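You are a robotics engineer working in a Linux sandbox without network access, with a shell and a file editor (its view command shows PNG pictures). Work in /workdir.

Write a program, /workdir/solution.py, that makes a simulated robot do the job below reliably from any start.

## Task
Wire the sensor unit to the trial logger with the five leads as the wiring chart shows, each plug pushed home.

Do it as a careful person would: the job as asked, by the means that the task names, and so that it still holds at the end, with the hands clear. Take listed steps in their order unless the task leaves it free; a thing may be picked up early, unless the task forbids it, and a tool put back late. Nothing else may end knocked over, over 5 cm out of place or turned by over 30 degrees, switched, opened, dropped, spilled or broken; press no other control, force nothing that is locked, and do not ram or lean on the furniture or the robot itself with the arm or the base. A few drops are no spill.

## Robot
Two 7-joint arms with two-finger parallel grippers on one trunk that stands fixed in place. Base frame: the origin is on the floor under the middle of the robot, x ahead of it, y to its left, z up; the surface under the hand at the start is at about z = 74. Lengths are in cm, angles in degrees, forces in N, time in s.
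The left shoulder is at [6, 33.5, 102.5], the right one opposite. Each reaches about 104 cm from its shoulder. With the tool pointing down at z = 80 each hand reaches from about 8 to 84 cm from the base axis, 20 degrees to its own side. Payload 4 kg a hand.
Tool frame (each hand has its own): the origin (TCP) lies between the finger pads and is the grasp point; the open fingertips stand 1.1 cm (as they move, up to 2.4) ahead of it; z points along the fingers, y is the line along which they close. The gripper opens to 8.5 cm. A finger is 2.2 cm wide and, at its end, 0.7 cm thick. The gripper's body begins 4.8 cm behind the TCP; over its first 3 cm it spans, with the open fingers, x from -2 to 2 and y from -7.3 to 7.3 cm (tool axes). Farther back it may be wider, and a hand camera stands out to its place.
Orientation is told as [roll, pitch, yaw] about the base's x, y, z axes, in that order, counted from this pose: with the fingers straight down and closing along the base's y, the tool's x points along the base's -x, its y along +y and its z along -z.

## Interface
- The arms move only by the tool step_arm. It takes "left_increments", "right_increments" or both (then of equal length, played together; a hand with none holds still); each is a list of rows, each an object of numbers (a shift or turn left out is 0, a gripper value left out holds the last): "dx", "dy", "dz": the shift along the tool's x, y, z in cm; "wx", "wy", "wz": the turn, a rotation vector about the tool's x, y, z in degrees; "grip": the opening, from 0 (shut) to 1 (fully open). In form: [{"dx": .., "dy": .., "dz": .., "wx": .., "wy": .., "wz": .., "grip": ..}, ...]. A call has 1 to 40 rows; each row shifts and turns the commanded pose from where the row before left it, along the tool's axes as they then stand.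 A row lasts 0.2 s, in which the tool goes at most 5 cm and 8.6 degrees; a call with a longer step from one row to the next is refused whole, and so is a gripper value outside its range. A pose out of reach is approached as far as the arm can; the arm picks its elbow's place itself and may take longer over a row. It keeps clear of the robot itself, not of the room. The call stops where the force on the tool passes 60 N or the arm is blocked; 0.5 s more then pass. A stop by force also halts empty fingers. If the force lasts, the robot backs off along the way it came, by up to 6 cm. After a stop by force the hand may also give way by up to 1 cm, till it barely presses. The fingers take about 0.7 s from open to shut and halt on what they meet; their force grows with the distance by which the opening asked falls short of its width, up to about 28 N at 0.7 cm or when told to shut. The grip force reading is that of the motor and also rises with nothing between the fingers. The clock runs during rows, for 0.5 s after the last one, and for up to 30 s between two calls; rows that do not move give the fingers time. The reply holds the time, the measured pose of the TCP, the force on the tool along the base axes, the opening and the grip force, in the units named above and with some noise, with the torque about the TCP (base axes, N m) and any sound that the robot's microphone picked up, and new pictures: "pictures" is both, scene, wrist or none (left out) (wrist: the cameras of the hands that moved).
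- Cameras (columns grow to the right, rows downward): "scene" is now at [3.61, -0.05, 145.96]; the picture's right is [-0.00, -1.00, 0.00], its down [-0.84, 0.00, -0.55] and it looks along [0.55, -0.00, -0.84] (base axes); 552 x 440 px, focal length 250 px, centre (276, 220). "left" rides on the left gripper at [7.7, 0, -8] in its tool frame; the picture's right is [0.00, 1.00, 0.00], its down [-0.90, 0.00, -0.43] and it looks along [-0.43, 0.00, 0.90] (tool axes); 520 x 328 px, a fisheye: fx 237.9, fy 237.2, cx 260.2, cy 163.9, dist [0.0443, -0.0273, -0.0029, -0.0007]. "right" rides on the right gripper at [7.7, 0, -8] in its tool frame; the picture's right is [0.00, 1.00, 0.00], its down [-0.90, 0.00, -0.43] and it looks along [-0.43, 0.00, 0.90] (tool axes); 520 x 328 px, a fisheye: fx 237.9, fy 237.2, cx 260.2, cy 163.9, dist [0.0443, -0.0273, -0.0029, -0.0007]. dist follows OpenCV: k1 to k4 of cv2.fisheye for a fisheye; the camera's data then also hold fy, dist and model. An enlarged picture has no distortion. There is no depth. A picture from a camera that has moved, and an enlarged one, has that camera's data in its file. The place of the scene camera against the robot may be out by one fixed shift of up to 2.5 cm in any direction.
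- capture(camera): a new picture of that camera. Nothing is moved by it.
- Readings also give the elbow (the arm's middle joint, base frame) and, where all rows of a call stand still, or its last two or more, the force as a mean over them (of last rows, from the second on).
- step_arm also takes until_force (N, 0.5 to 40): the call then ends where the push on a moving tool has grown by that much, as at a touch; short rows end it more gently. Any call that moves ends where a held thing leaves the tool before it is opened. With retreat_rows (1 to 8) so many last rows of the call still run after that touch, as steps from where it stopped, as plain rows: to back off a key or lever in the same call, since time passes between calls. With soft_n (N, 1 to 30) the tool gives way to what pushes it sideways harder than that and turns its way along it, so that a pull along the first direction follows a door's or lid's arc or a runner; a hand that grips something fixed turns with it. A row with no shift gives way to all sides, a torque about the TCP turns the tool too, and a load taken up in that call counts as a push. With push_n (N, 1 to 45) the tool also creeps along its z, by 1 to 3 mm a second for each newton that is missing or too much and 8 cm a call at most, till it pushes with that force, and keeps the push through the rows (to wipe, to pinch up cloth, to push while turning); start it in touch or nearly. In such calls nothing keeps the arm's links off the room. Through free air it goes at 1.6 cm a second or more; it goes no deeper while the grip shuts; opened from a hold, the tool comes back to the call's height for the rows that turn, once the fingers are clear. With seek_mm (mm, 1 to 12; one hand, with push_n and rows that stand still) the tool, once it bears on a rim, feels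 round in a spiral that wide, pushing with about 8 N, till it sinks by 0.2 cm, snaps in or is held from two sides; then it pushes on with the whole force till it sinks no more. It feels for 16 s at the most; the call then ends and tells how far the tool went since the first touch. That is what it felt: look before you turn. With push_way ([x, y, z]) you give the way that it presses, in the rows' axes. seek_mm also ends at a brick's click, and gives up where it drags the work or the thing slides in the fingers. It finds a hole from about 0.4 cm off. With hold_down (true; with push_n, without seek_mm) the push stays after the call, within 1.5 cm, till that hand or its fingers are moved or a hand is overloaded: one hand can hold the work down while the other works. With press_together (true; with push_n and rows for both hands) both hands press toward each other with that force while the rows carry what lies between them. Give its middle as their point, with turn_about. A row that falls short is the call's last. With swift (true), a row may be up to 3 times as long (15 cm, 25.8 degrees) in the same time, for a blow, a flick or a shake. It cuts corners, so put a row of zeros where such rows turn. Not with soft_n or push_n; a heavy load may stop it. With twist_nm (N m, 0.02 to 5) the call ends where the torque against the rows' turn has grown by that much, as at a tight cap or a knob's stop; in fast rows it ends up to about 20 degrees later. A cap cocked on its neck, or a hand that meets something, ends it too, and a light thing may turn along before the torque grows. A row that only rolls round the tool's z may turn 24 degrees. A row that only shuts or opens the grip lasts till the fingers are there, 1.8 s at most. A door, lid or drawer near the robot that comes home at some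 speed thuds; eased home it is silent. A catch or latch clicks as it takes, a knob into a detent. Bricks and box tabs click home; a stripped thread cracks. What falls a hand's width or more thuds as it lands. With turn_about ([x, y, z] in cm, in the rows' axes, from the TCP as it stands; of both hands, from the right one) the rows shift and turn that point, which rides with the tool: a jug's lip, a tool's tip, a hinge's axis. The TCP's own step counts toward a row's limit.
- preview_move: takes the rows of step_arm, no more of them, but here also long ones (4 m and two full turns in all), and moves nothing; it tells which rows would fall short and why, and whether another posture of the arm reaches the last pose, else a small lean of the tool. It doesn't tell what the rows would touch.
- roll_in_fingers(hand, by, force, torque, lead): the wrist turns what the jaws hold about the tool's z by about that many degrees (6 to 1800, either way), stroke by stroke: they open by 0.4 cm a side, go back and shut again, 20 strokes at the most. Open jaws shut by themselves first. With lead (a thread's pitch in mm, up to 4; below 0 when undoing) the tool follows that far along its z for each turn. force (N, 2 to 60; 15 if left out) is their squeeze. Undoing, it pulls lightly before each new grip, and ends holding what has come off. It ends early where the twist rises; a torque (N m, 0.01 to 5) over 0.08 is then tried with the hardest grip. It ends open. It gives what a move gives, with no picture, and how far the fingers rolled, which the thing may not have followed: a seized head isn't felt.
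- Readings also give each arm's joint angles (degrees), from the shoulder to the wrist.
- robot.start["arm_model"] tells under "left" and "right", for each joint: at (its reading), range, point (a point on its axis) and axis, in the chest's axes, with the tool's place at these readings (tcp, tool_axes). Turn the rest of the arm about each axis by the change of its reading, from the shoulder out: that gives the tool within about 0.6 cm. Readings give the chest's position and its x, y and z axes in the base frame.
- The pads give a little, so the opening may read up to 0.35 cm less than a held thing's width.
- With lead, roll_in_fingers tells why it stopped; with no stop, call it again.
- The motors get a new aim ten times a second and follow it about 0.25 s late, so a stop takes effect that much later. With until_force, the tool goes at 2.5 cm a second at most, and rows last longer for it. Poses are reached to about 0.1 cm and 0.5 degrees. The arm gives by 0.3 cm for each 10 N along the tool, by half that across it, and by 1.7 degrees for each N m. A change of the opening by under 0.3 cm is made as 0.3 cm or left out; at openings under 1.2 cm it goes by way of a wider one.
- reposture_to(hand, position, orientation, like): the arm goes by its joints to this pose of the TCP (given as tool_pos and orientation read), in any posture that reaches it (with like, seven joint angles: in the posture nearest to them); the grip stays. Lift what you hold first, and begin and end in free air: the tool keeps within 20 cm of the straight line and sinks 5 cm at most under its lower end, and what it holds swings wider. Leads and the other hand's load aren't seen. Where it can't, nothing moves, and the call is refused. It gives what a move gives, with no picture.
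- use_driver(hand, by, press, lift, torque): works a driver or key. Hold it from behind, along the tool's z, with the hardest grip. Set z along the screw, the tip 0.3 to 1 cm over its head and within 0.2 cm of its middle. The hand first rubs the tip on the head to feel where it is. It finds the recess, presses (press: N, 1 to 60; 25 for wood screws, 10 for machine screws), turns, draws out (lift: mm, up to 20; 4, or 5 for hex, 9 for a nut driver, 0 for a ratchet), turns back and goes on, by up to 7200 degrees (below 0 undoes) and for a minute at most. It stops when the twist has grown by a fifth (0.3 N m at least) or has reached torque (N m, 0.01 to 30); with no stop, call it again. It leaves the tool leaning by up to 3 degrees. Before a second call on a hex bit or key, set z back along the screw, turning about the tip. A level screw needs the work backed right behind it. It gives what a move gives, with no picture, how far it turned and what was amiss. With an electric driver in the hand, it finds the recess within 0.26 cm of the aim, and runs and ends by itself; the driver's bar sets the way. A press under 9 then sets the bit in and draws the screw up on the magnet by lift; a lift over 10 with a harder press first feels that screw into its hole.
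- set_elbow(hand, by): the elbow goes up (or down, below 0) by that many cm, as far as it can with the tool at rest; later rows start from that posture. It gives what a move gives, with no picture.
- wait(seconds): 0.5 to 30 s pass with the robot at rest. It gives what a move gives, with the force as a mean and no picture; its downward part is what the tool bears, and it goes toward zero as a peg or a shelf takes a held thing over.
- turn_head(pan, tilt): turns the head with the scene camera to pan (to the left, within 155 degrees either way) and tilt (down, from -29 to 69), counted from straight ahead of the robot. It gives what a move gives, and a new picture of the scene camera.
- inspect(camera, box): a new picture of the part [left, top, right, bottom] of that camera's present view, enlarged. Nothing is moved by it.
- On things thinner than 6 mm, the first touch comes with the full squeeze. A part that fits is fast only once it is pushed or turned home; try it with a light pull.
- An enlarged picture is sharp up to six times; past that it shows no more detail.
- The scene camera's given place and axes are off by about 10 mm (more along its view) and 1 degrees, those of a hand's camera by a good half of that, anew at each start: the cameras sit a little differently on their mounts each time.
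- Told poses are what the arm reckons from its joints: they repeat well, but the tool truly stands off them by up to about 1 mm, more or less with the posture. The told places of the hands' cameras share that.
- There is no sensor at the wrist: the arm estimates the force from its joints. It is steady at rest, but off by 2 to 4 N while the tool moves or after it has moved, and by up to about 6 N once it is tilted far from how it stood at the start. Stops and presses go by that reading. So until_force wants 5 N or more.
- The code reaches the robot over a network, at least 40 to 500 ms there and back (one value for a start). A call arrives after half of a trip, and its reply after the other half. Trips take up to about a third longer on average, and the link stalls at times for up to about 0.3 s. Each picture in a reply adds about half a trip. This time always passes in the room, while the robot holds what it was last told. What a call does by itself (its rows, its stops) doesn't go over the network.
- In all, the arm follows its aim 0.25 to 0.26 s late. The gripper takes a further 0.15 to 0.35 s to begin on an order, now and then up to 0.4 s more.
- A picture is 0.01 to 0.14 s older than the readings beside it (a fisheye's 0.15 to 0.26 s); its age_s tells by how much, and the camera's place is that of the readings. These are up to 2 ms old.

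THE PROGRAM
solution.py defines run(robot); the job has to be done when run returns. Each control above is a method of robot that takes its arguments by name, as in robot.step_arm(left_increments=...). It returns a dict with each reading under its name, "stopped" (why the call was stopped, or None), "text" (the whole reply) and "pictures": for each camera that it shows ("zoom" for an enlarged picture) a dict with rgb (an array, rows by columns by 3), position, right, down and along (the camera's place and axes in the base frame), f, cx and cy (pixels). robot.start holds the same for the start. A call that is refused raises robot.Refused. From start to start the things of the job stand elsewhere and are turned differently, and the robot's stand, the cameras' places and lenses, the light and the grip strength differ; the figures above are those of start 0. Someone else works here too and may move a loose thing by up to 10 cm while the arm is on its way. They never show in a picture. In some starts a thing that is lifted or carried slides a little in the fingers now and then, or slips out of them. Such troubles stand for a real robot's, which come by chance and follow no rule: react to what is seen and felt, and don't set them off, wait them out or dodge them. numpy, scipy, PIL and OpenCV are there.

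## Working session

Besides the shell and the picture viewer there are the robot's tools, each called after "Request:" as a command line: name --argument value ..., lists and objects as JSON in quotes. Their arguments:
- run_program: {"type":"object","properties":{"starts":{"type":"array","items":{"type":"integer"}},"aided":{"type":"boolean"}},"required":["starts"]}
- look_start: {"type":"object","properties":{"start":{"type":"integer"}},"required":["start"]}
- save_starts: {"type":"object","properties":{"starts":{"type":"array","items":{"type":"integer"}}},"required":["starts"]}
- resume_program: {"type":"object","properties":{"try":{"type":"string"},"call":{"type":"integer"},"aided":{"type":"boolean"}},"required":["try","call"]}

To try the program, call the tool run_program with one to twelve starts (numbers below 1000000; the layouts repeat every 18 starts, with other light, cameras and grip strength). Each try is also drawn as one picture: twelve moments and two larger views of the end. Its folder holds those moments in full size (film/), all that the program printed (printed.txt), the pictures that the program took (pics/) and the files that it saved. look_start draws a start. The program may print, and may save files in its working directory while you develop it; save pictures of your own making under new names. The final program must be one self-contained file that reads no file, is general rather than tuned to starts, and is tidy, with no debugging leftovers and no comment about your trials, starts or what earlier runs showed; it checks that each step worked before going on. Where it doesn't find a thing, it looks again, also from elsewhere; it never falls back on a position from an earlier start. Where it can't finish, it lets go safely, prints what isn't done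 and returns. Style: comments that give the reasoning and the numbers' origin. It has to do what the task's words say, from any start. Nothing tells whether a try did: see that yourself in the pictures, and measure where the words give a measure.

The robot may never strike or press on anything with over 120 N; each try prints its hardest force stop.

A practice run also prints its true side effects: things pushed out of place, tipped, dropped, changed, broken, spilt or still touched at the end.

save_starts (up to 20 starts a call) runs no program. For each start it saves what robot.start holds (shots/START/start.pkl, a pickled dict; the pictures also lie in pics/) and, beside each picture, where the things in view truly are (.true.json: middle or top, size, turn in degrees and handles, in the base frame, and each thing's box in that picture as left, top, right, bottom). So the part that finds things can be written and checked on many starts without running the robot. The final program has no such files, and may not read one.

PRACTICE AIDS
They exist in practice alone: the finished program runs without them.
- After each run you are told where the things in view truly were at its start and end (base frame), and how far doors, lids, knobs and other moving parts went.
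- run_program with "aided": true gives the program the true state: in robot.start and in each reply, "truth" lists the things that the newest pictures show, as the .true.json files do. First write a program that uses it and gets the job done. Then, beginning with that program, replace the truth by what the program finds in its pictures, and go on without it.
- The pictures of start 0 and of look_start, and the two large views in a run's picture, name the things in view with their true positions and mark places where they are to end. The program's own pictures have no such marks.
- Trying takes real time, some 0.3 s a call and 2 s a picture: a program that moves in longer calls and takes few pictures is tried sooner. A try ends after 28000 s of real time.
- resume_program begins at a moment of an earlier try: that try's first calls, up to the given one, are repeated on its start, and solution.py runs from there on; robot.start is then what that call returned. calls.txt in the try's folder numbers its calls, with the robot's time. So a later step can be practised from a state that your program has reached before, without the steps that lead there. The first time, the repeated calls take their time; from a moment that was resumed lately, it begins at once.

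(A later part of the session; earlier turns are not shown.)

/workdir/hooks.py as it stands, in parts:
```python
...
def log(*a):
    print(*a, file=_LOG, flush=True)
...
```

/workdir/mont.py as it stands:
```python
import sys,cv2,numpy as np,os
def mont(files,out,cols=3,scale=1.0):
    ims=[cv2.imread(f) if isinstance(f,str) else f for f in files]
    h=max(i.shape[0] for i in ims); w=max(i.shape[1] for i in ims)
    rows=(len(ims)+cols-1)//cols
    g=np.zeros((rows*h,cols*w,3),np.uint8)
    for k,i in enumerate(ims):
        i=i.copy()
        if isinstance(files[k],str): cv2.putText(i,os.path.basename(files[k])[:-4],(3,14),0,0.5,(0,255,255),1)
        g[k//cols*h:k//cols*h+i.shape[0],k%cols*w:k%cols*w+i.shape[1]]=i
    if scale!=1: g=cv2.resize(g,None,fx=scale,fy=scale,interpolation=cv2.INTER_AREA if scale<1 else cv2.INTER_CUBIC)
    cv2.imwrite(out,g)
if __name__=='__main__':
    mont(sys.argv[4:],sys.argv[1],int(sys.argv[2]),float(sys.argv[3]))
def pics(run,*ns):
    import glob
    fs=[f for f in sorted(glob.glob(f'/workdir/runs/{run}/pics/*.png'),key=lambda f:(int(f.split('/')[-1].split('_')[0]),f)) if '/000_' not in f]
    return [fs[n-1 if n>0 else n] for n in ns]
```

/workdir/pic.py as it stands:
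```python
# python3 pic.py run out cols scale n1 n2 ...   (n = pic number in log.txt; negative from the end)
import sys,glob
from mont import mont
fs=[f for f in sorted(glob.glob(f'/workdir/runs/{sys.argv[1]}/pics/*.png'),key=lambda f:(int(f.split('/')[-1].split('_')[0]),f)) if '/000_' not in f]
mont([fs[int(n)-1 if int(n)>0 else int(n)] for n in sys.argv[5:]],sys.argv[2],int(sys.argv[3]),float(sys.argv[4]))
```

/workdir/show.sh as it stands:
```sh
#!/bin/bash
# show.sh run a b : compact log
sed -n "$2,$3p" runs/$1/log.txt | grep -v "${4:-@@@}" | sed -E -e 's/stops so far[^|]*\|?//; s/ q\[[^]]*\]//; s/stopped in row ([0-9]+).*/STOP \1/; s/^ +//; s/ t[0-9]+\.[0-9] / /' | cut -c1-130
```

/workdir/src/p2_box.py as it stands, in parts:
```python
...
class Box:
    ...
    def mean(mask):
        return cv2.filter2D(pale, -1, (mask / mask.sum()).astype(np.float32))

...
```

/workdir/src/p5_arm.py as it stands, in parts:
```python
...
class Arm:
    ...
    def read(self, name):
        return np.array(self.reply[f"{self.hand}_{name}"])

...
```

View /workdir/v/a.png

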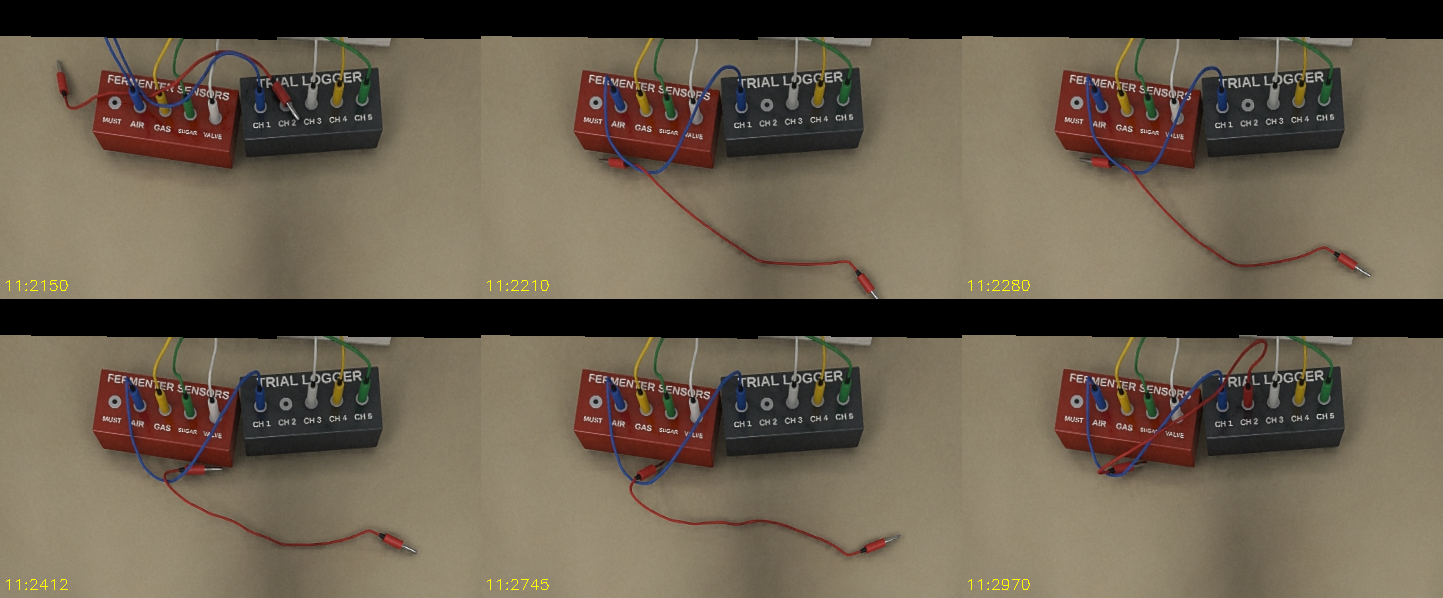

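```bash
cd /workdir; python3 pic.py 030_start12600 v/a.png 3 1 71 76 122; sed -n 1,126p src/p3_plug.py; cat src/p9_job.py
```

```text
# ---------------------------------------------------------------------------
# Plugs and cords
# ---------------------------------------------------------------------------
TIP = BARREL_LENGTH / 2 + PIN_LENGTH      # from the barrel's middle


class Plug:
    """`middle` is the middle of the barrel and `axis` points from there to the pin's tip."""

    def __init__(self, colour, middle, axis):
        self.colour, self.middle, self.axis = colour, np.array(middle, float), unit(axis)

    def at(self, along):
        return self.middle + np.asarray(along, float)[..., None] * self.axis

    def outline(self, eye, with_pin):
        """The edges of barrel, sleeve and pin as seen from `eye`, for fit_outline."""
        to_eye = eye - self.middle
        near = to_eye - (to_eye @ self.axis) * self.axis
        gap, near = np.linalg.norm(near), unit(near)
        across = np.cross(self.axis, near)
        half, points, directions = BARREL_LENGTH / 2, [], []
        tail = -half - SLEEVE_LENGTH
        for ends, radii, count in (((-half + 0.15, half - 0.15), (BARREL_RADIUS,) * 2, 14),
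                                   ((-half - 0.2, tail + 0.2), (0.38, 0.30), 3),
                                   ((half + 0.5, TIP - 0.4), (PIN_RADIUS,) * 2, 9))[:2 + with_pin]:
            radius = np.linspace(*radii, count)[:, None]
            for side in (-1, 1):
                points.append(self.at(np.linspace(*ends, count)) + radius * (side * across + radius / gap * near))
                directions.append(np.tile(self.axis, (count, 1)))
        # An end that faces the eye shows the far half of its rim, and the foot of what stands on
        # it; an end that faces away shows the near half of its rim.
        for along, radius, foot, outer, inner in ((half, BARREL_RADIUS, PIN_RADIUS, (35, 45, 55), (5, 15)),
                                                  (-half, BARREL_RADIUS, SLEEVE_RADIUS, (45, 52, 59), (6, 18)),
                                                  (tail, 0.27, CORD_RADIUS, (), (6, 18, 30)),
                                                  (TIP, TIP_RADIUS, None, (6, 18, 30, 42), ()))[:3 + with_pin]:
            facing = (to_eye @ self.axis - along) * along > 0
            for angles, rim, size in ((outer, -near if facing else near, radius),
                                      (inner, near, foot if facing else radius)):
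                if angles:
                    cos, sin, _ = heading(np.outer([-1, 1], angles).ravel()).T[..., None]
                    points.append(self.at(along) + size * (cos * rim + sin * across))
                    directions.append(cos * across - sin * rim)
        return np.vstack(points), np.vstack(directions)


def fit_plug(pictures, plug, shifts, turns, pivot=0.0, with_pin=True):
    """Refines a plug's pose. It may be off by the three `shifts` (vectors, cm) and the two `turns`
    (rotation vectors, degrees) about the point `pivot` cm along it. Also returns the share of
    its outline that was seen."""
    def posed(x):
        axis = Rotation.from_rotvec(x[3:] @ np.array(turns), degrees=True).apply(plug.axis)
        return Plug(plug.colour, plug.at(pivot) + x[:3] @ np.array(shifts) - pivot * axis, axis)

    x, found = fit_outline(pictures, lambda x, eye: posed(x).outline(eye, with_pin), np.ones(5))
    return posed(x), found.mean(1).min()


def measure_rise(picture, colour, socket):
    """How far the plug in a socket stands above home, or None if none is seen there."""
    home = socket + BARREL_LENGTH / 2 * UP
    toward = unit((picture.position - socket) * [1, 1, 0])
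    across = np.cross(UP, toward)
    plug, seen = fit_plug([picture], Plug(colour, home + 0.5 * UP, -UP), [UP, 0.02 * toward, 0.12 * across],
                          [2 * toward, across], pivot=BARREL_LENGTH / 2, with_pin=False)
    return plug.middle[2] - home[2] if seen > 0.6 else None


# Each lead's colour beside that of the table top, which cancels light and colour cast: with
# l = log(colour / table), the values are l(red) - l(green), l(blue) - l(green) and the largest l.
TINTS = {"red": (0.85, 0.08, 0.0), "blue": (-0.45, 0.72, 0.25), "yellow": (0.09, -0.94, 0.17),
         "green": (-0.73, -0.30, -0.1), "white": (-0.08, 0.16, 0.55)}


def colour_maps(rgb, table):
    """For each lead, how much of its colour each cell has (0 to 1); also how black it is."""
    level = np.log((rgb + 4) / (table + 4))
    hue = level[..., [0, 2]] - level[..., 1:2]
    light = level.max(-1)
    maps = {}
    for colour, tint in TINTS.items():
        tint = np.float32(tint[:2])
        if colour == "white":
            maps[colour] = (np.clip(level[..., 2] / 0.25 - 0.6, 0, 1)
                            * np.clip(3 - np.linalg.norm(hue - tint, axis=-1) / 0.12, 0, 1))
        else:
            share = hue @ tint / (tint @ tint)
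            astray = np.linalg.norm(hue - share[..., None] * tint, axis=-1) / np.maximum(share, 0.1)
            maps[colour] = (np.clip(share / 0.35 - 0.7, 0, 1) * np.clip(3 - astray / 0.2, 0, 1)
                            * np.clip(light / 0.3 + 4, 0, 1))
    maps["black"] = np.clip(-light / 0.6 - 0.5, 0, 1)
    return {name: values.astype(np.float32) for name, values in maps.items()}


def find_plugs(plan, maps, colour):
    """Plugs of that colour that lie on the plan, best first, as (score, plug). A plug is a
    barrel-sized patch with none of its colour beside it or ahead, and a black sleeve behind."""
    own = maps[colour]
    blobs = blur(own, 0.55 / plan.step) - blur(own, 1.6 / plan.step)
    size = 2 * int(1.2 / plan.step) + 1
    rows, columns = np.nonzero((blobs == cv2.dilate(blobs, np.ones((size, size), np.uint8))) & (blobs > 0.17))
    azimuths = np.arange(0, 360, 5.0)
    shifts = np.array([(x, y, 0) for x in np.arange(-0.6, 0.7, 0.2) for y in np.arange(-0.6, 0.7, 0.2)])
    found = []
    for k in np.argsort(-blobs[rows, columns])[:25]:
        middles = plan.place((columns[k], rows[k])) + shifts

        def mean(image, alongs, acrosses):
            along, across = (g.ravel()[:, None] for g in np.meshgrid(alongs, acrosses))
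            offsets = along * heading(azimuths)[:, None] + across * heading(azimuths + 90)[:, None]
            cells = plan.cell(middles[:, None, None] + offsets).astype(np.float32)
            return cv2.remap(image, cells.reshape(-1, len(along), 2), None, cv2.INTER_LINEAR).mean(1)

        body = np.linspace(-1.35, 1.35, 5)
        score = (mean(own, body, [-0.45, 0, 0.45]) - mean(own, body, [-1.15, 1.15]) - mean(own, [2.1, 2.6], [-0.5, 0.5])
                 - 0.5 * mean(own, [-2.1], [-0.4, 0, 0.4]) + 0.5 * mean(maps["black"], [-1.95, -2.3], [-0.1, 0.1])
                 + 0.2 * (mean(own, [-3.0, -3.5, -4.0], [0]) - mean(own, [3.0, 3.5, 4.0], [0]))) / 1.7
        shift, azimuth = divmod(int(score.argmax()), len(azimuths))
        found.append((float(score.max()), Plug(colour, middles[shift], heading(azimuths[azimuth]))))
    kept = []
    for score, plug in sorted(found, key=lambda item: -item[0]):
        if all(np.linalg.norm(plug.middle - other.middle) > 2 for _, other in kept):
            kept.append((score, plug))
    return kept


# ---------------------------------------------------------------------------
# The order of work
# ---------------------------------------------------------------------------
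class Job(Hands):
    def __init__(self, robot):
        super().__init__(robot)
        self.attempts = Counter()                  # by (what, colour, ...)
        self.field = None                          # the places at which plugs may be laid

    # --- Finding room for a plug ---------------------------------------------------------------
    def mark_field(self):
        """The leads lie on the table, so it reaches at least as far as they do."""
        plugs = np.array([plug.middle for colour in COLOURS for plug in self.table.plugs(colour)[:2]] + [self.middle])
        (near, right, _), (_, left, _) = plugs.min(0), plugs.max(0)
        self.field = corners_of(np.arange(near + 3, self.middle[0] - BOX_HALF_WIDTH, 1.5),
                                np.arange(right - 3, left + 3, 1.5), [self.height + BARREL_RADIUS])

    def has_room(self, plug, spare):
        held = leaning_hold(plug.colour, 50.0)
        return self.fits(pose_holding(held, plug), opening_for(held) + 2 * spare)

    def is_crowded(self, plug):
        return self.table.crowding(plug) > 0.08    # cm^2, which is 0.2 cm of a cord

    def hindrance(self, plug, socket):
        """A cost for how a lead's second plug will fare while the first goes to that socket. The cord
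        turns it away from the socket and drags it nearer, perhaps against a box."""
        away = (plug.middle - socket) * [1, 1, 0]
        drag = max(0, np.linalg.norm(away) - SLACK_REACH)
        left = Plug(plug.colour, plug.middle - drag * unit(away), unit(away) + (0.3 if drag else 1) * plug.axis)
        snags = self.gap(np.linspace(plug.middle, left.at(-3), 6)).min() < 2.5
        return drag / 2 + 40 * (not self.has_room(left, 1)) + 100 * snags

    def clear_places(self, colour, anchor, nearest, farthest, cost_of):
        """The best places for a plug, well apart, that leave room for the fingers. The cord comes
        from `anchor`; it is stiff, so it has to stay nearly in line or it would turn the plug back."""
        room, places, kept = self.table.room(colour), [], []
        for middle, bend in itertools.product(self.field, (-24, -12, 0, 12, 24)):
            if nearest < level_distance(middle, anchor) < farthest:
                place = Plug(colour, middle, heading(azimuth_of(middle - anchor) + bend))
                short = np.maximum(0, [3.5, 3.5, 1.5] - self.table.along(room, place.at([-2, 0, 3.5])))
                if short[:2].max() < 1.3 and self.gap(place.at([-2, TIP])).min() > 4:
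                    places.append((0.3 * abs(bend) + 6 * short.sum() + cost_of(place), place))
        for cost, place in sorted(places, key=first):
            if cost < np.inf and len(kept) < 14 and all(level_distance(place.at(3), other.at(3)) > 3 for other in kept):
                kept.append(place)
        return kept

    def lane_ends(self, colour):
        """Places for a plug at both ends of the three emptiest lanes across the table."""
        room, ys = self.table.room(colour), self.middle[1] + np.linspace(-26, 26, 27)
        lanes = [corners_of([x], ys, self.field[0, 2:]) for x in np.unique(self.field[:, 0])]
        lanes.sort(key=lambda lane: -np.minimum(self.table.along(room, lane), 4).mean() - min(self.gap(lane).min(), 12))
        return [Plug(colour, lane[end], lane[end] - lane[-1 - end]) for lane in lanes[:3] for end in (0, -1)]

    def try_shift(self, plug, places, under=None):
        """Moves a plug to the first of the places to which a hand can bring it."""
        for place in places:
            plan = self.plan_shift(plug, place)
            if plan:
                self.shift(plug, place, plan, under)
                return True
        return False

    # --- Things to do with a lead; each returns whether it was possible -------------------------
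    def tether(self, lead, which):
        """Where the cord of the plug for that box comes from."""
        other = lead.plugs.get(1 - which)
        return other.middle if other else self.socket(lead.colour, 1 - which) + 5 * UP

    def try_plugging(self, lead, which, plan):
        self.plug_in(lead.plugs[which], which, plan)
        return True

    def try_laying_anew(self, lead, which):
        """Moves a plug to a near place from which it can well be plugged in."""
        plug, anchor, socket = lead.plugs[which], self.tether(lead, which), self.socket(lead.colour, 1 - which)
        both = len(lead.plugs) == 2
        # A cord on the table is not shortened, as it would buckle toward the boxes.
        reach = ((min(level_distance(plug.middle, anchor), LEAD_LENGTH - 2) - 1, LEAD_LENGTH + 3) if both
                 else (SLACK_REACH - 12, SLACK_REACH + 1))
        # A plug that has sprung back shows that its cord comes round something, such as other
        # plugs. Every second attempt therefore swings it about the sockets that it points from.
        pivot = anchor
        if not both and self.attempts["try_laying_anew", lead.colour, which] % 2 == 0:
            sockets = [box.socket(index) for box in self.boxes for index in range(5)]
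            pivot = min(plug.at(-np.arange(10, SLACK_REACH)),
                        key=lambda point: min(level_distance(point, other) for other in sockets))
            reach = level_distance(plug.middle, pivot) + np.array([-5, 2])

        def cost_of(place):
            distance = level_distance(place.middle, plug.middle)
            if not 3 < distance < 30 or not self.has_room(place, 2):
                return np.inf
            # The arms take best what points sideways, and a slack cord would push the plug about.
            askew = abs(abs(azimuth_of(place.axis)) - 90)
            trouble = self.hindrance(place, socket) if both else max(0, 28 - level_distance(place.middle, anchor))
            return distance + askew / 10 + trouble / 2

        ways = {}
        plans = ((self.plan_plugging(place, which, anchor, ways, (50.0, 60.0)), place)
                 for place in self.clear_places(lead.colour, pivot, *reach, cost_of))
        return self.try_shift(plug, (place for rank, (plan, place) in enumerate(plans)
                                     if plan and plan.cost < HANDY - 35 + 6 * rank))

    def try_freeing(self, lead, which):
        """Swings a cord out from under a box by one of its plugs, and draws it straight."""
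        plug, anchor = lead.plugs[which], self.tether(lead, which)

        def cost_of(place):
            clearance = self.boxes[lead.under].distance(np.linspace(anchor, place.middle, 25)).min()
            return level_distance(place.middle, plug.middle) + 10 * max(0, 2.5 - clearance)

        places = self.clear_places(lead.colour, anchor, LEAD_LENGTH - 2, LEAD_LENGTH + 5, cost_of)
        return self.try_shift(plug, places, lead.under)

    def try_searching(self, _):
        self.look_closer()
        return True

    def try_laying_out(self, lead, which):
        """Starts afresh with a lead whose other plug has got where it cannot be seen or taken."""
        colour, plug = lead.colour, lead.plugs.get(which)
        if plug:
            plan = self.plan_shift(plug, plug)
            if not plan:
                return False
            _, arm, held, route = plan
            resort = self.take(arm, route, held, plug)
        else:
            arm, held, resort = self.unplug(colour, which)
        self.lay_out(arm, held, self.lane_ends(colour), resort)
        self.attempts = Counter({key: count for key, count in self.attempts.items()
                                 if key[1] != colour or key[0] == "try_laying_out"})
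        del self.setbacks[colour]
        return True

    # --- What comes next -----------------------------------------------------------------------
    def sight_lead(self, colour):
        """A cord under a box is freed while the boxes are still bare, and a begun lead is finished.
        Then those on top go first, so that none is dragged along, and of these the one nearest the
        robot, which makes room for laying the others anew."""
        free = [which for which in (0, 1) if (colour, which) not in self.plugged]
        leftward = self.boxes[0].middle - self.boxes[1].middle
        plugs = sorted(self.loose_plugs(colour)[:len(free)], key=lambda plug: -plug.middle @ leftward)
        lateness, under = 0 if len(free) == 1 else 600, None
        if len(plugs) == 2:
            cord = self.table.trace(*plugs)
            # The feet stand a little way in from the walls. A cord that was behind one may still hug
            # it unseen, so it has to show clear of the box. One that was free cannot get behind one.
            if self.pinned.get(colour, True):
                under = self.table.box_over(cord, 0.8 if colour in self.pinned else -0.8)
                self.pinned[colour] = under is not None
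            lateness = (-200 if under is not None
                        else 100 + 200 * self.table.is_covered(colour, cord) - self.gap(cord).mean())
        attempts = sum(count for (_, other, *_), count in self.attempts.items() if other == colour)
        lateness += 40 * self.setbacks[colour] + 80 * max(0, attempts - 9)
        return Lead(lateness, colour, dict(zip(free, plugs)), under)

    def fresh_starts(self, lead):
        """The last resort for a lead, in the form of `options`."""
        begun = [which for colour, which in self.plugged if colour == lead.colour]
        return [(10, self.try_laying_out, (which,)) for which in begun or lead.plugs]

    def options(self, lead):
        """What might be done with a lead, as (cost, action, its arguments after the lead). Each earlier
        attempt at an action adds 30 to its cost."""
        colour, plugs, options = lead.colour, lead.plugs, []
        if lead.under is not None:
            return [(-self.boxes[lead.under].local(plug.middle)[1], self.try_freeing, (which,))
                    for which, plug in plugs.items()]
        if any(which not in plugs and (colour, which) not in self.plugged for which in (0, 1)):
            return [(0, self.try_searching, ())] + self.fresh_starts(lead)
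        for which, plug in plugs.items():
            other = plugs.get(1 - which)
            awkward = self.is_crowded(plug) or not self.has_room(plug, 0)
            hindrance = self.hindrance(plug, self.socket(colour, 1 - which)) if other else 0
            options.append((38 - 8 * awkward - hindrance / 20, self.try_laying_anew, (which,)))
            plan = self.plan_plugging(plug, which, self.tether(lead, which), {})
            if plan:
                cost = (plan.cost / 20 + 70 * (plan.cost > HANDY) + 120 * self.is_crowded(plug)
                        + (self.hindrance(other, self.socket(colour, which)) if other else 0))
                options.append((cost, self.try_plugging, (which, plan)))
        return options

    def advance(self, lead, options):
        """Does the best of the options that is possible and has not been tried five times."""
        left = []
        for cost, action, arguments in options:
            key = action.__name__, lead.colour, *arguments[:1]
            if self.attempts[key] < 5:
                left.append((cost + 30 * self.attempts[key], key, action, arguments))
        self.glimpsed = []                         # whatever is done now may move them
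        for _, key, action, arguments in sorted(left, key=first):
            self.attempts[key] += 1
            try:
                if action(lead, *arguments):
                    return True
            except Trouble:
                self.setbacks[lead.colour] += 1
                raise
            self.attempts[key] -= 1
        return False

    def recheck(self):
        """Later work may have tugged at a plug. The head measures them all to about 0.2 cm, and a hand
        goes to see one that is in doubt. Returns whether there was such a one."""
        for which, box in enumerate(self.boxes):
            picture = self.head.enlarge(box.corners(2))
            for colour in [colour for colour, k in self.plugged if k == which]:
                rise = measure_rise(picture, colour, self.socket(colour, which))
                allowed = 1 if self.plugged[colour, which] else 3
                doubtful = rise is None or abs(rise) > 0.22 or not self.plugged[colour, which]
                if doubtful and self.attempts["revisit", colour, which] < allowed:
                    self.attempts["revisit", colour, which] += 1
                    self.revisit(colour, which)
                    return True
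        return False

    def step(self):
        """Does one thing; returns False when nothing is left that can be done."""
        leads = [self.sight_lead(colour) for colour in COLOURS if not {(colour, 0), (colour, 1)} <= set(self.plugged)]
        return any(self.advance(lead, choices(lead)) for choices in (self.options, self.fresh_starts)
                   for lead in sorted(leads, key=first)) or self.recheck()

    def withdraw(self):
        """Lets go, and takes both arms out of the head's view; the one nearer the robot goes first."""
        for arm in sorted(self.arms, key=lambda arm: arm.pose[0]):
            if arm.read("finger_force") > 2:
                arm.grip(arm.read("width") + 1.2)
            if not arm.is_at(arm.rest_pose):
                self.rest(arm)

    def attempt(self, action, *arguments):
        """The action's result, or None if it went wrong. Either way the hands end up clear."""
        try:
            return action(*arguments)
        except (Trouble, self.robot.Refused) as trouble:
            print(f"Setback: {trouble}.")
            return None
        finally:
            self.withdraw()

    def work(self):
        for arm in self.arms:                      # out to the side at the height at which they start
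            arm.move(np.r_[arm.rest_pose[0] - 6, arm.side * 45, arm.pose[2:]])
        self.withdraw()
        # The head's picture spans 83 degrees: from the top of the chart to the table's near edge.
        for pan, tilt in ((0, 52), (0, 52), (8, 47), (-8, 56)):
            if self.chart is None:
                self.attempt(self.survey, pan, tilt)
        if self.chart is None:
            return
        self.mark_field()
        most = 0
        while self.attempt(self.step) is not False:
            if len(self.plugged) > most:           # the cords now lie otherwise, so what failed may work
                most = len(self.plugged)
                self.attempts.clear()
                self.setbacks.clear()
            self.look()

    def report(self):
        if self.chart is None:
            print("Not done: the boxes and the wiring chart could not be made out, so no lead is in.")
            return
        for colour, (which, name) in itertools.product(COLOURS, enumerate(("sensor unit", "trial logger"))):
            if not self.plugged.get((colour, which)):
                state = "home in" if (colour, which) in self.plugged else "in"
                print(f"Not done: the {colour} lead is not {state} the {name}.")


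def run(robot):
    job = Job(robot)
    try:
        job.work()
    finally:
        job.report()
```

View /workdir/v/a.png

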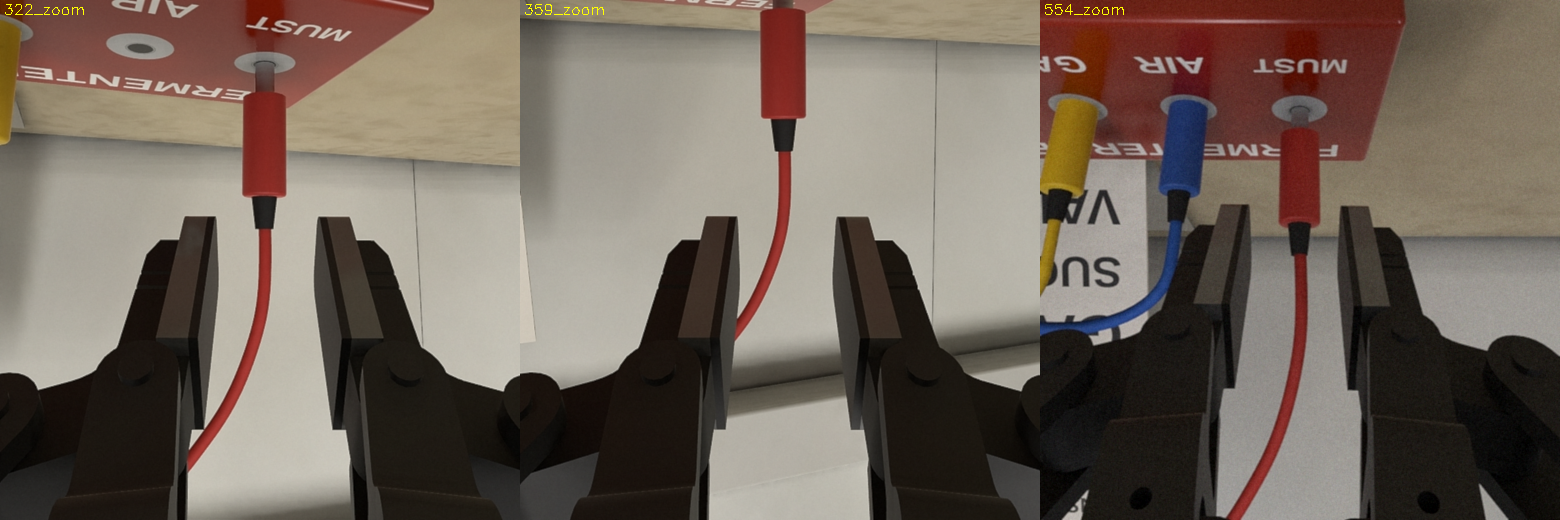

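```bash
cd /workdir; cat t_free.py; ./show.sh 030_start16428 765 960 "follow_box\|solve_sight\|refine_box\|inspect scene"
```

```text
from replay import *
import glob
def free(picture, socket):
    plan = Plan(socket, 0, (2.2, 2.2), 0.1)
    r = ring_response(plan.draw([picture])[0], plan.step)
    n=plan.half[0]
    return r[n-3:n+4,n-3:n+4].max()
CH=dict(red=(0,1),blue=(1,0),yellow=(2,3),green=(3,4),white=(4,2))
for d in sorted(glob.glob('runs/019*')):
    R=Replay(d[5:]); out=[]
    for i in R.find('>> see_home'):
        m=re.match(r'>> see_home \[(\w+) (\w+) (\d)',R.L[i]); c,w=m[2],int(m[3])
        k=max(j for j in range(i) if 'solve_sightings' in R.L[j] or 'follow_box' in R.L[j]); box=R.box(R.L[k])
        p=R.pic(i+1)
        idx=CH[c][w]
        out.append(f"{c[0]}{w}:{free(p,box.socket(idx)):.2f}("+",".join(f"{free(p,box.socket(j)):.2f}" for j in (idx-1,idx+1) if 0<=j<5)+")")
    print(d[5:],' '.join(out))
= sight_box .
#423 step r [56.79,9.81,86.61] o-49.9,-16.2 F[2.5,-0.4,1.0] w1.41/40.6 
#425 inspect right pic106
= fit_plug [<blue [58.68, 9.19, 85.02] az-33.1 el-89.5> 0.87]
= fit_plug [<blue [58.76, 9.16, 85.01] az160.5 el-89.6> 0.87]
= measure_hold <blue [-0.05, -0.07, 2.53] az-0.3 el40.6>
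#426 step r [57.04,9.85,85.72] o-49.6,-15.7 F[3.4,-0.1,1.8] w1.41/40.6 
#427 step r [57.04,9.94,83.92] o-49.7,-15.7 F[3.4,-0.5,2.1] w1.41/41.2 [S:ose now lies on the row's line, as far along as the tool
= enter_socket 1.12
>> push [right 1.88 -196.01]
#428 step r [56.91,9.96,82.16] o-51.6,-17.0 F[0.4,-5.5,27.5] w1.41/40.7 
#429 step r [56.96,9.95,82.27] o-50.1,-16.0 F[1.8,-1.1,5.4] w1.41/40.6 
#430 step r [56.93,9.97,82.38] o-50.3,-16.1 F[3.1,0.1,0.4] w2.26/0.0 
#431 step r [53.3,11.0,85.13] o-49.4,-15.7 F[3.1,0.6,1.1] w2.26/0.0 
= push False
>> see_home [right blue 1 -196.01 False]
#433 inspect right pic107
= fit_plug [<blue [58.89, 9.29, 80.86] az179.2 el-88.4> 1.00]
= measure_rise 0.42
>> rake [right [58.84,9.27,78.85] -196.01 1.20 -1.50]
#434 step r [56.64,9.82,85.17] o-49.4,-15.6 F[2.8,1.1,1.4] w2.26/0.0 
#435 step r [56.65,9.97,81.41] o-49.5,-15.7 F[1.2,-0.7,4.8] w2.26/0.1 
#436 step r [59.19,9.21,81.2] o-49.4,-16.3 F[-0.4,1.0,4.6] w2.26/0.2 
#437 step r [59.27,9.12,85.02] o-49.3,-16.2 F[1.8,1.0,-0.2] w2.26/0.0 
#438 step r [57.77,9.56,85.18] o-49.4,-16.1 F[2.7,0.6,1.3] w2.26/0.0 
#439 step r [57.76,9.6,85.18] o-49.3,-16.2 F[2.6,1.8,1.5] w0.63/4.6 
>> push [right 1.72 -196.01]
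#440 step r [57.71,9.76,84.3] o-51.4,-17.7 F[-1.8,-5.1,37.5] w0.78/9.1 heard: snap
#441 step r [57.78,9.77,84.35] o-49.6,-15.2 F[-1.0,1.3,7.2] w0.78/8.3 
#442 step r [57.77,9.74,84.36] o-49.6,-15.3 F[2.0,0.5,1.3] w2.18/0.1 
#443 step r [54.26,10.65,87.26] o-49.4,-16.0 F[3.0,0.2,0.6] w2.18/0.2 
= push True
#445 inspect right pic108
= fit_plug [<blue [58.89, 9.29, 80.46] az167.4 el-88.7> 0.87]
= measure_rise 0.01
>> leave_socket [right <blue [0.09, -0.0, 2.63] az0.9 el39.9> 1 [-196.01 7 20]]
#446 step r [50.2,11.75,93.14] o-30.3,-16.0 F[2.2,-0.2,0.3] w2.18/0.2 
>> rest [right]
#447 repo r [48.48,-11.0,96.03] o-5.6,38.7 F[2.0,1.3,0.4] w2.18/0.0 
#448 repo r [41.97,-54.08,102.03] o27.9,64.9 F[1.5,0.1,0.1] w2.18/0.1 
>> look []
= sight_lead L(0 blue {0:<blue [39.26, 38.55, 74.77] az120.0 el0.0>} None)
= options blue laying_anew0:38 plugging0:7 crowd [0.00]
>> plug_in [<blue [39.26, 38.55, 74.77] az120.0 el0.0> 0 [148.27 left <blue [-0.16, 0.0, 2.62] az0.0 el50.0> [11,44,-15,96,-144,-8
>> take [left [11,44,-15,96,-144,-88,18] <blue [-0.16, 0.0, 2.62] az0.0 el50.0> <blue [39.26, 38.55, 74.77] az120.0 el0.0>]
#452 repo l [40.22,36.94,89.56] o50.0,-60.0 F[-4.1,1.1,-1.0] w2.55/0.1 
#453 step l [41.67,34.27,83.57] o50.0,-60.0 F[-4.1,0.2,-1.0] w5.55/0.1 
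#455 capture left pic112
= fit_plug [<blue [39.32, 38.67, 74.75] az119.3 el-0.6> 0.88]
= sight_plug <blue [39.32, 38.67, 74.75] az119.3 el-0.0>
#456 step l [41.67,34.27,83.59] o49.9,-60.0 F[-4.1,0.1,-1.0] w2.77/0.1 
#457 step l [40.26,37.0,81.52] o50.2,-60.8 F[-1.2,-0.8,-2.6] w2.77/0.1 
#458 step l [40.26,37.02,76.61] o50.2,-60.8 F[-0.9,0.0,0.6] w2.77/0.0 
#459 step l [40.25,37.02,76.62] o50.2,-60.8 F[-0.9,0.1,0.7] w1.41/40.5 
= take [40.25,37.01,76.55,119.27,50.0]
#460 step l [40.24,36.98,80.53] o49.6,-60.8 F[-4.0,-1.1,-0.7] w1.41/41.0 
#462 inspect left pic113
= fit_plug [<blue [39.3, 38.62, 78.64] az120.5 el-1.9> 0.84]
= fit_plug [<blue [39.3, 38.65, 78.53] az120.8 el-0.7> 0.88]
= measure_hold <blue [-0.18, -0.07, 2.63] az-2.2 el51.5>
#463 step l [40.29,36.98,89.61] o49.9,-60.6 F[-3.3,-0.1,-3.2] w1.41/41.0 
#464 repo l [50.64,45.4,90.66] o11.3,-20.5 F[-1.7,-0.5,-1.6] w1.41/41.0 
#465 repo l [48.55,32.81,93.37] o-18.2,-13.8 F[1.5,0.3,-1.4] w1.41/40.6 
>> enter_socket [left <blue [-0.18, -0.07, 2.63] az-2.2 el51.5> 0 -193.98]
>> sight_box [left 0]
#467 capture left pic114
= sight_box .
#468 step l [55.32,31.17,86.88] o-38.7,-14.0 F[0.4,1.3,2.9] w1.41/41.0 
#470 inspect left pic115
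= fit_plug [<blue [57.02, 30.64, 84.95] az-101.9 el-88.9> 0.90]
= fit_plug [<blue [57.23, 30.6, 84.9] az-161.2 el-87.5> 0.97]
= measure_hold <blue [-0.19, -0.12, 2.63] az-1.6 el51.3>
#471 step l [55.36,31.18,85.94] o-38.7,-14.1 F[0.8,1.9,2.7] w1.41/40.5 
#472 step l [55.21,31.15,84.29] o-39.0,-13.9 F[0.8,1.6,1.7] w1.41/40.9 [S:ose now lies on the row's line, as far along as the tool
= enter_socket 1.08
>> push [left 1.92 -193.98]
#473 step l [55.07,31.16,82.31] o-41.1,-14.3 F[-2.9,1.4,37.9] w1.37/40.7 heard: snap
#474 step l [55.21,31.12,82.42] o-37.9,-13.4 F[-2.7,0.4,-7.1] w1.37/40.2 
#475 step l [55.34,31.16,82.57] o-38.2,-13.6 F[-0.1,-0.2,2.1] w2.26/0.0 
#476 step l [52.37,31.91,86.85] o-38.7,-13.6 F[2.3,1.3,1.3] w2.26/0.1 
= push True
>> see_home [left blue 0 -193.98 True]
#478 inspect left pic116
= fit_plug [<blue [57.08, 30.64, 80.65] az-177.5 el-88.3> 1.00]
= measure_rise 0.21
>> leave_socket [left <blue [-0.18, -0.07, 2.63] az-2.2 el51.5> 0 [-193.98 7 20]]
#479 step l [48.47,32.81,93.49] o-18.6,-14.1 F[-1.7,-1.1,0.9] w2.26/0.2 
>> rest [left]
#480 repo l [42.05,53.98,101.99] o27.9,-64.8 F[-2.4,0.7,-0.8] w2.26/0.0 
>> look []
>> recheck []
= fit_plug [<white [56.07, 18.7, 80.52] az19.7 el-89.5> 0.93]
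= measure_rise 0.07
= fit_plug [<yellow [56.67, 26.6, 80.68] az11.4 el-89.3> 0.97]
= measure_rise 0.24
>> revisit [yellow 0]
>> reach_socket [yellow 0]
#485 step l [42.04,53.98,101.98] o27.9,-64.8 F[-2.5,0.7,-0.8] w2.26/0.0 
#486 repo l [48.17,27.11,93.41] o-9.9,-4.5 F[-1.5,1.1,-0.3] w2.26/0.0 
>> sight_box [left 0]
#488 capture left pic121
= sight_box .
= reach_socket [left <yellow [-0.37, 0.0, 2.51] az0.0 el60.0> [-184.15 7 20]]
#489 step l [52.73,27.02,86.84] o-29.9,-3.8 F[-0.2,0.5,1.3] w2.26/0.2 
>> see_home [left yellow 0 -184.15 False]
#491 inspect left pic122
= fit_plug [<yellow [56.83, 26.63, 80.4] az-150.8 el-89.5> 0.92]
= measure_rise -0.06
>> leave_socket [left <yellow [-0.37, 0.0, 2.51] az0.0 el60.0> 0 [-184.15 7 20]]
#492 step l [48.19,27.28,93.38] o-10.2,-4.4 F[0.2,0.9,0.5] w2.26/0.1 
= recheck True
>> rest [left]
#493 repo l [41.96,53.95,102.03] o28.1,-64.8 F[-1.6,1.5,-0.3] w2.26/0.1 
>> look []
>> recheck []
= fit_plug [<white [56.09, 18.71, 80.48] az-4.9 el-89.7> 0.93]
= measure_rise 0.01
= fit_plug [<yellow [56.78, 26.66, 80.53] az14.9 el-89.4> 0.97]
= measure_rise 0.06
= fit_plug [<red [57.51, 34.59, 80.59] az22.6 el-89.6> 0.97]
= measure_rise 0.13
= fit_plug [<green [56.44, 22.67, 80.5] az17.1 el-89.6> 1.00]
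= measure_rise 0.04
= fit_plug [<blue [57.17, 30.62, 80.7] az-167.9 el-89.7> 1.00]
= measure_rise 0.24
>> revisit [blue 0]
>> reach_socket [blue 0]
#498 step l [41.96,53.95,102.03] o28.1,-64.8 F[-1.5,1.5,-0.3] w2.26/0.0 
#499 repo l [48.6,31.41,93.45] o-10.0,-5.3 F[-1.5,-0.2,1.5] w2.26/0.1 
>> sight_box [left 0]
#501 capture left pic127
= sight_box .
= reach_socket [left <blue [-0.37, 0.0, 2.51] az0.0 el60.0> [-185.04 7 20]]
#502 step l [53.16,30.96,86.84] o-30.1,-4.7 F[-0.1,-0.3,2.7] w2.26/0.0 
>> see_home [left blue 0 -185.04 False]
#504 inspect left pic128
= fit_plug [<blue [57.24, 30.6, 80.58] az-178.0 el-87.9> 1.00]
= measure_rise 0.11
>> leave_socket [left <blue [-0.37, 0.0, 2.51] az0.0 el60.0> 0 [-185.04 7 20]]
#505 step l [48.65,31.38,93.48] o-10.2,-5.2 F[-0.2,1.0,1.5] w2.26/0.0 
= recheck True
>> rest [left]
#506 repo l [42.01,53.99,101.97] o27.8,-65.2 F[-1.3,0.8,-1.7] w2.26/0.0 
>> look []
>> recheck []
= fit_plug [<white [56.09, 18.71, 80.47] az5.7 el-89.7> 0.92]
= measure_rise -0.00
= fit_plug [<yellow [56.79, 26.66, 80.52] az11.0 el-89.4> 0.95]
= measure_rise 0.04
= fit_plug [<red [57.52, 34.6, 80.59] az16.7 el-89.6> 0.97]
= measure_rise 0.11
= fit_plug [<green [56.45, 22.67, 80.49] az22.8 el-89.6> 1.00]
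= measure_rise 0.02
= fit_plug [<blue [57.18, 30.63, 80.69] az-165.6 el-89.7> 1.00]
= measure_rise 0.22
= fit_plug [<white [56.62, 1.62, 80.53] az39.5 el-89.5> 0.90]
= measure_rise 0.08
= fit_plug [<yellow [55.52, -2.21, 80.47] az-8.8 el-89.4> 0.98]
= measure_rise 0.02
```

```bash
cd /workdir; python3 pic.py 030_start16428 v/a.png 3 1 115 116 128; cat > rises.py <<'E'
import glob,re,json,numpy as np
out=[]
for r in sorted(glob.glob('runs/02[3-9]_start*')+glob.glob('runs/03*_start*')):
    try: L=open(r+'/log.txt').read().split('\n')
    except: continue
    for i,l in enumerate(L):
        if l.startswith('>> push'):
            nxt=[x for x in L[i:i+5] if ' step t' in x]
            if not nxt: continue
            F=json.loads(re.search(r' F(\[.*?\])',nxt[0]).group(1))
            rise=next((x.split()[-1] for x in L[i:i+22] if 'measure_rise' in x),'None')
            fit=next((x for x in L[i:i+22] if 'fit_plug' in x),'')
            lean=float(re.search(r' o(.*?),',nxt[0]).group(1))
            if 'snap' in nxt[0] and rise!='None': out.append((float(rise),F[2],r[5:],i,fit.split()[2][1:],lean))
print(len(out)); R=np.array([o[0] for o in out])
print(np.histogram(R,np.arange(-.3,.6,.03)).__getitem__(0), R.mean(), R.std())
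for o in sorted(out)[-25:]: print(o)
for o in sorted(out)[:5]: print(o)
print('force'); 
for o in sorted(out,key=lambda o:o[1])[-15:]: print(o)
for c in 'red blue yellow green white'.split():
    x=np.array([o[0] for o in out if o[4]==c]); print(c,len(x),np.median(x),x.std())
E
python3 rises.py
```

```text
675
[  0   0   0   0   4   1   5  14 118 278 194  49   5   3   0   0   0   1
   0   0   2   1   0   0   0   0   0   0   0] -0.012148148148148148 0.039522805140833235
(0.04, 27.7, '023_start13', 547, '<red', -43.3)
(0.04, 28.1, '030_start19284', 375, '<white', -44.9)
(0.04, 36.4, '030_start19284', 707, '<green', -40.5)
(0.04, 42.5, '028_start9', 1789, '<blue', -43.3)
(0.04, 43.2, '026_start11', 899, '<red', -42.2)
(0.05, 20.0, '025_start5409', 502, '<green', -51.1)
(0.05, 20.6, '028_start2', 1341, '<green', -52.4)
(0.05, 20.7, '023_start14', 260, '<yellow', -40.6)
(0.05, 22.0, '026_start4', 1068, '<blue', -55.8)
(0.05, 23.3, '029_start4', 1236, '<blue', -53.0)
(0.05, 27.2, '024_start20', 974, '<blue', -32.2)
(0.05, 29.5, '029_start1', 927, '<green', -41.8)
(0.05, 30.9, '024_start12', 610, '<red', -42.4)
(0.06, 26.1, '024_start14', 830, '<green', -52.8)
(0.06, 29.8, '024_start12', 345, '<yellow', -31.8)
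(0.07, 19.1, '025_start2704', 453, '<white', -51.3)
(0.07, 21.1, '029_start16', 1125, '<green', -42.9)
(0.07, 31.8, '030_start16428', 376, '<yellow', -41.9)
(0.09, 17.2, '029_start16', 1035, '<green', -41.5)
(0.09, 19.6, '028_start9', 801, '<white', -49.4)
(0.1, 41.7, '028_start2', 423, '<red', -44.7)
(0.21, 37.9, '030_start16428', 851, '<blue', -41.1)
(0.31, 22.6, '029_start5', 1218, '<white', -40.9)
(0.32, 24.5, '024_start30', 1120, '<blue', -41.4)
(0.35, 40.8, '028_start4', 3077, '<yellow', -42.5)
(-0.17, 19.5, '024_start2', 438, '<white', -41.3)
(-0.16, 17.3, '023_start16', 346, '<white', -42.6)
(-0.16, 19.2, '029_start16', 956, '<white', -45.3)
(-0.16, 19.5, '025_start4508', 481, '<white', -49.4)
(-0.13, 23.7, '030_start20240', 517, '<white', -51.6)
force
(0.03, 35.9, '030_start16428', 500, '<red', -30.8)
(-0.04, 36.4, '030_start15469', 868, '<blue', -43.5)
(0.04, 36.4, '030_start19284', 707, '<green', -40.5)
(-0.1, 36.6, '029_start2', 426, '<red', -42.3)
(0.01, 37.5, '030_start16428', 792, '<blue', -51.4)
(-0.02, 37.6, '025_start7211', 202, '<white', -43.6)
(0.21, 37.9, '030_start16428', 851, '<blue', -41.1)
(-0.0, 38.1, '028_start4', 2635, '<blue', -43.2)
(0.01, 39.2, '023_start16', 800, '<green', -46.0)
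(0.02, 39.6, '025_start4508', 771, '<blue', -40.4)
(0.02, 39.9, '026_start2', 1183, '<blue', -42.2)
(0.35, 40.8, '028_start4', 3077, '<yellow', -42.5)
(0.1, 41.7, '028_start2', 423, '<red', -44.7)
(0.04, 42.5, '028_start9', 1789, '<blue', -43.3)
(0.04, 43.2, '026_start11', 899, '<red', -42.2)
red 0 nan nan
blue 0 nan nan
yellow 0 nan nan
green 0 nan nan
white 0 nan nan
numpy/_core/fromnumeric.py:3860: RuntimeWarning: Mean of empty slice.
  return _methods._mean(a, axis=axis, dtype=dtype,
numpy/_core/_methods.py:144: RuntimeWarning: invalid value encountered in scalar divide
  ret = ret.dtype.type(ret / rcount)
numpy/_core/_methods.py:222: RuntimeWarning: Degrees of freedom <= 0 for slice
  ret = _var(a, axis=axis, dtype=dtype, out=out, ddof=ddof,
numpy/_core/_methods.py:180: RuntimeWarning: invalid value encountered in divide
  arrmean = um.true_divide(arrmean, div, out=arrmean,
numpy/_core/_methods.py:214: RuntimeWarning: invalid value encountered in scalar divide
  ret = ret.dtype.type(ret / rcount)
```

View /workdir/v/a.png

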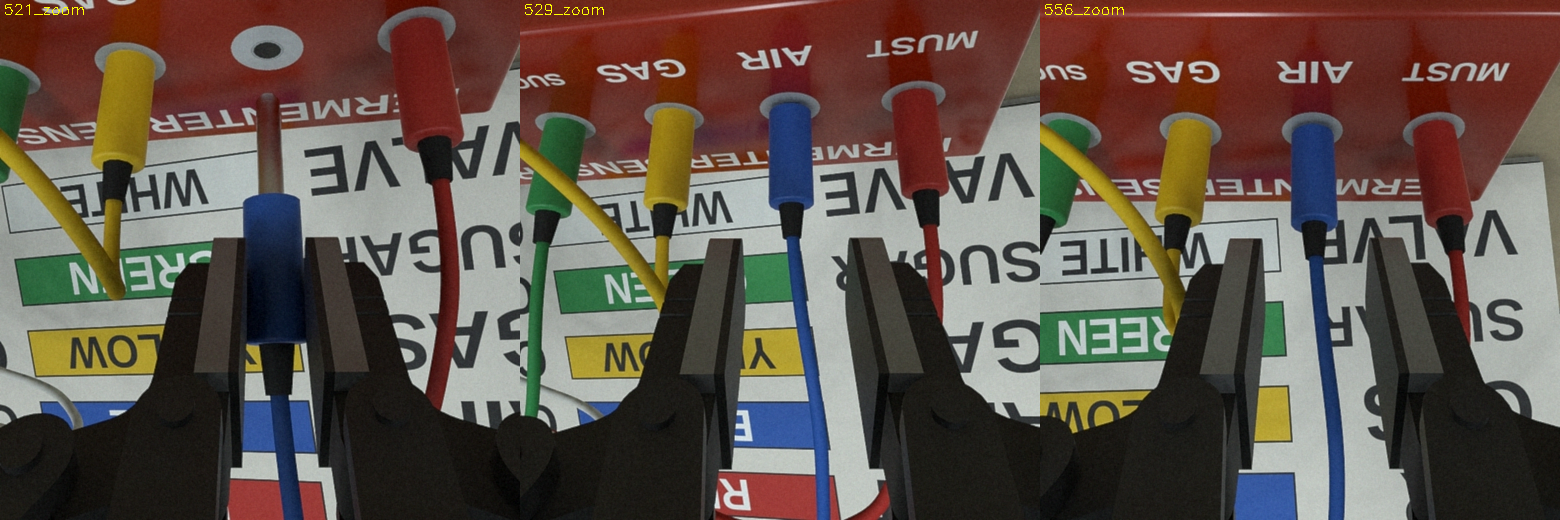

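```bash
cd /workdir; cat > rises2.py <<'E'
import glob,re,json,numpy as np
out=[];rev=[];head=[]
for r in sorted(glob.glob('runs/02[3-9]_start*')+glob.glob('runs/03*_start*')):
    try: L=open(r+'/log.txt').read().split('\n')
    except: continue
    for i,l in enumerate(L):
        if l.startswith('>> push'):
            nxt=[x for x in L[i:i+9] if ' step t' in x]
            if len(nxt)<2: continue
            F=[json.loads(re.search(r' F(\[.*?\])',x).group(1))[2] for x in nxt[:4]]
            rise=next((x.split()[-1] for x in L[i:i+22] if 'measure_rise' in x),'None')
            out.append((min(F[1:]),F,rise,r[5:]))
        if l.startswith('>> revisit'):
            rise=next((x.split()[-1] for x in L[i:i+22] if 'measure_rise' in x),'None')
            rev.append((L[i-1].split()[-1],rise,l[11:],r[5:]))
for o in sorted(out)[:12]: print(o)
print(len(rev))
for o in rev: print(o)
E
python3 rises2.py; grep -n "HANDY" src/p6_table.py src/p7_bench.py src/p1_base.py src/p5_arm.py
```

```text
(-7.4, [29.8, -7.4, -0.1, -2.1], '0.06', '024_start12')
(-7.2, [30.9, -7.2, 0.6], '0.05', '024_start12')
(-7.1, [37.9, -7.1, 2.1, 1.3], '0.21', '030_start16428')
(-6.3, [35.9, -6.3, 3.3, 1.9], '0.03', '030_start16428')
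(-5.6, [23.7, 5.5, -1.8, -5.6], '-0.13', '030_start20240')
(-5.4, [21.4, -5.4, -2.8], '-0.01', '028_start7')
(-5.2, [23.8, -5.2, 0.6], '-0.05', '024_start30')
(-5.0, [32.6, -5.0, 0.6, 0.1], '0.02', '026_start11')
(-4.9, [21.2, 7.6, -4.9, -4.7], '0.01', '030_start20240')
(-4.7, [29.5, -4.7, 1.1], '0.05', '029_start1')
(-4.4, [30.8, -4.4, 2.8], '0.01', '023_start1')
(-4.2, [24.7, 3.6, -4.2, -3.8], '-0.00', '030_start20240')
35
('-0.61', 'None', '[white 0]', '023_start11')
('-0.38', '0.02', '[white 0]', '023_start13')
('0.61', 'None', '[white 0]', '023_start16')
('0.52', 'None', '[white 0]', '023_start6')
('-0.54', '-0.05', '[white 0]', '023_start9')
('-0.51', 'None', '[white 1]', '023_start9')
('-0.42', '0.01', '[white 1]', '024_start20')
('0.34', 'None', '[blue 1]', '024_start30')
('-0.61', '0.00', '[white 0]', '024_start32')
('-0.27', '0.09', '[white 0]', '025_start6310')
('-0.59', '0.01', '[white 0]', '025_start9015')
('-0.39', '0.03', '[white 1]', '025_start9015')
('-0.25', '-0.05', '[white 0]', '025_start9916')
('-0.43', '0.03', '[white 1]', '025_start9916')
('0.24', '0.00', '[white 0]', '026_start17')
('-0.39', '0.07', '[red 1]', '026_start2')
('0.38', 'None', '[red 1]', '028_start11')
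('0.34', '0.36', '[yellow 0]', '028_start4')
('0.33', '0.34', '[yellow 0]', '028_start4')
('0.59', 'None', '[white 0]', '029_start1')
('1.79', 'None', '[white 1]', '029_start1')
('1.05', 'None', '[blue 1]', '029_start1')
('0.25', 'None', '[white 0]', '029_start11')
('-0.30', '0.05', '[white 0]', '029_start13')
('0.38', 'None', '[white 0]', '029_start16')
('0.71', '0.67', '[green 1]', '029_start2')
('-0.39', '0.03', '[white 0]', '029_start4')
('1.14', 'None', '[red 0]', '030_start12600')
('-0.71', 'None', '[blue 1]', '030_start12600')
('-0.29', '0.00', '[white 1]', '030_start13556')
('-0.47', '0.02', '[white 0]', '030_start14511')
('0.23', '0.06', '[red 0]', '030_start14511')
('0.24', '-0.06', '[yellow 0]', '030_start16428')
('0.24', '0.11', '[blue 0]', '030_start16428')
('0.24', '-0.03', '[green 1]', '030_start23103')
src/p7_bench.py:18:HANDY = 160               # plans that cost more strain the joints, so the plug is rather laid anew
```

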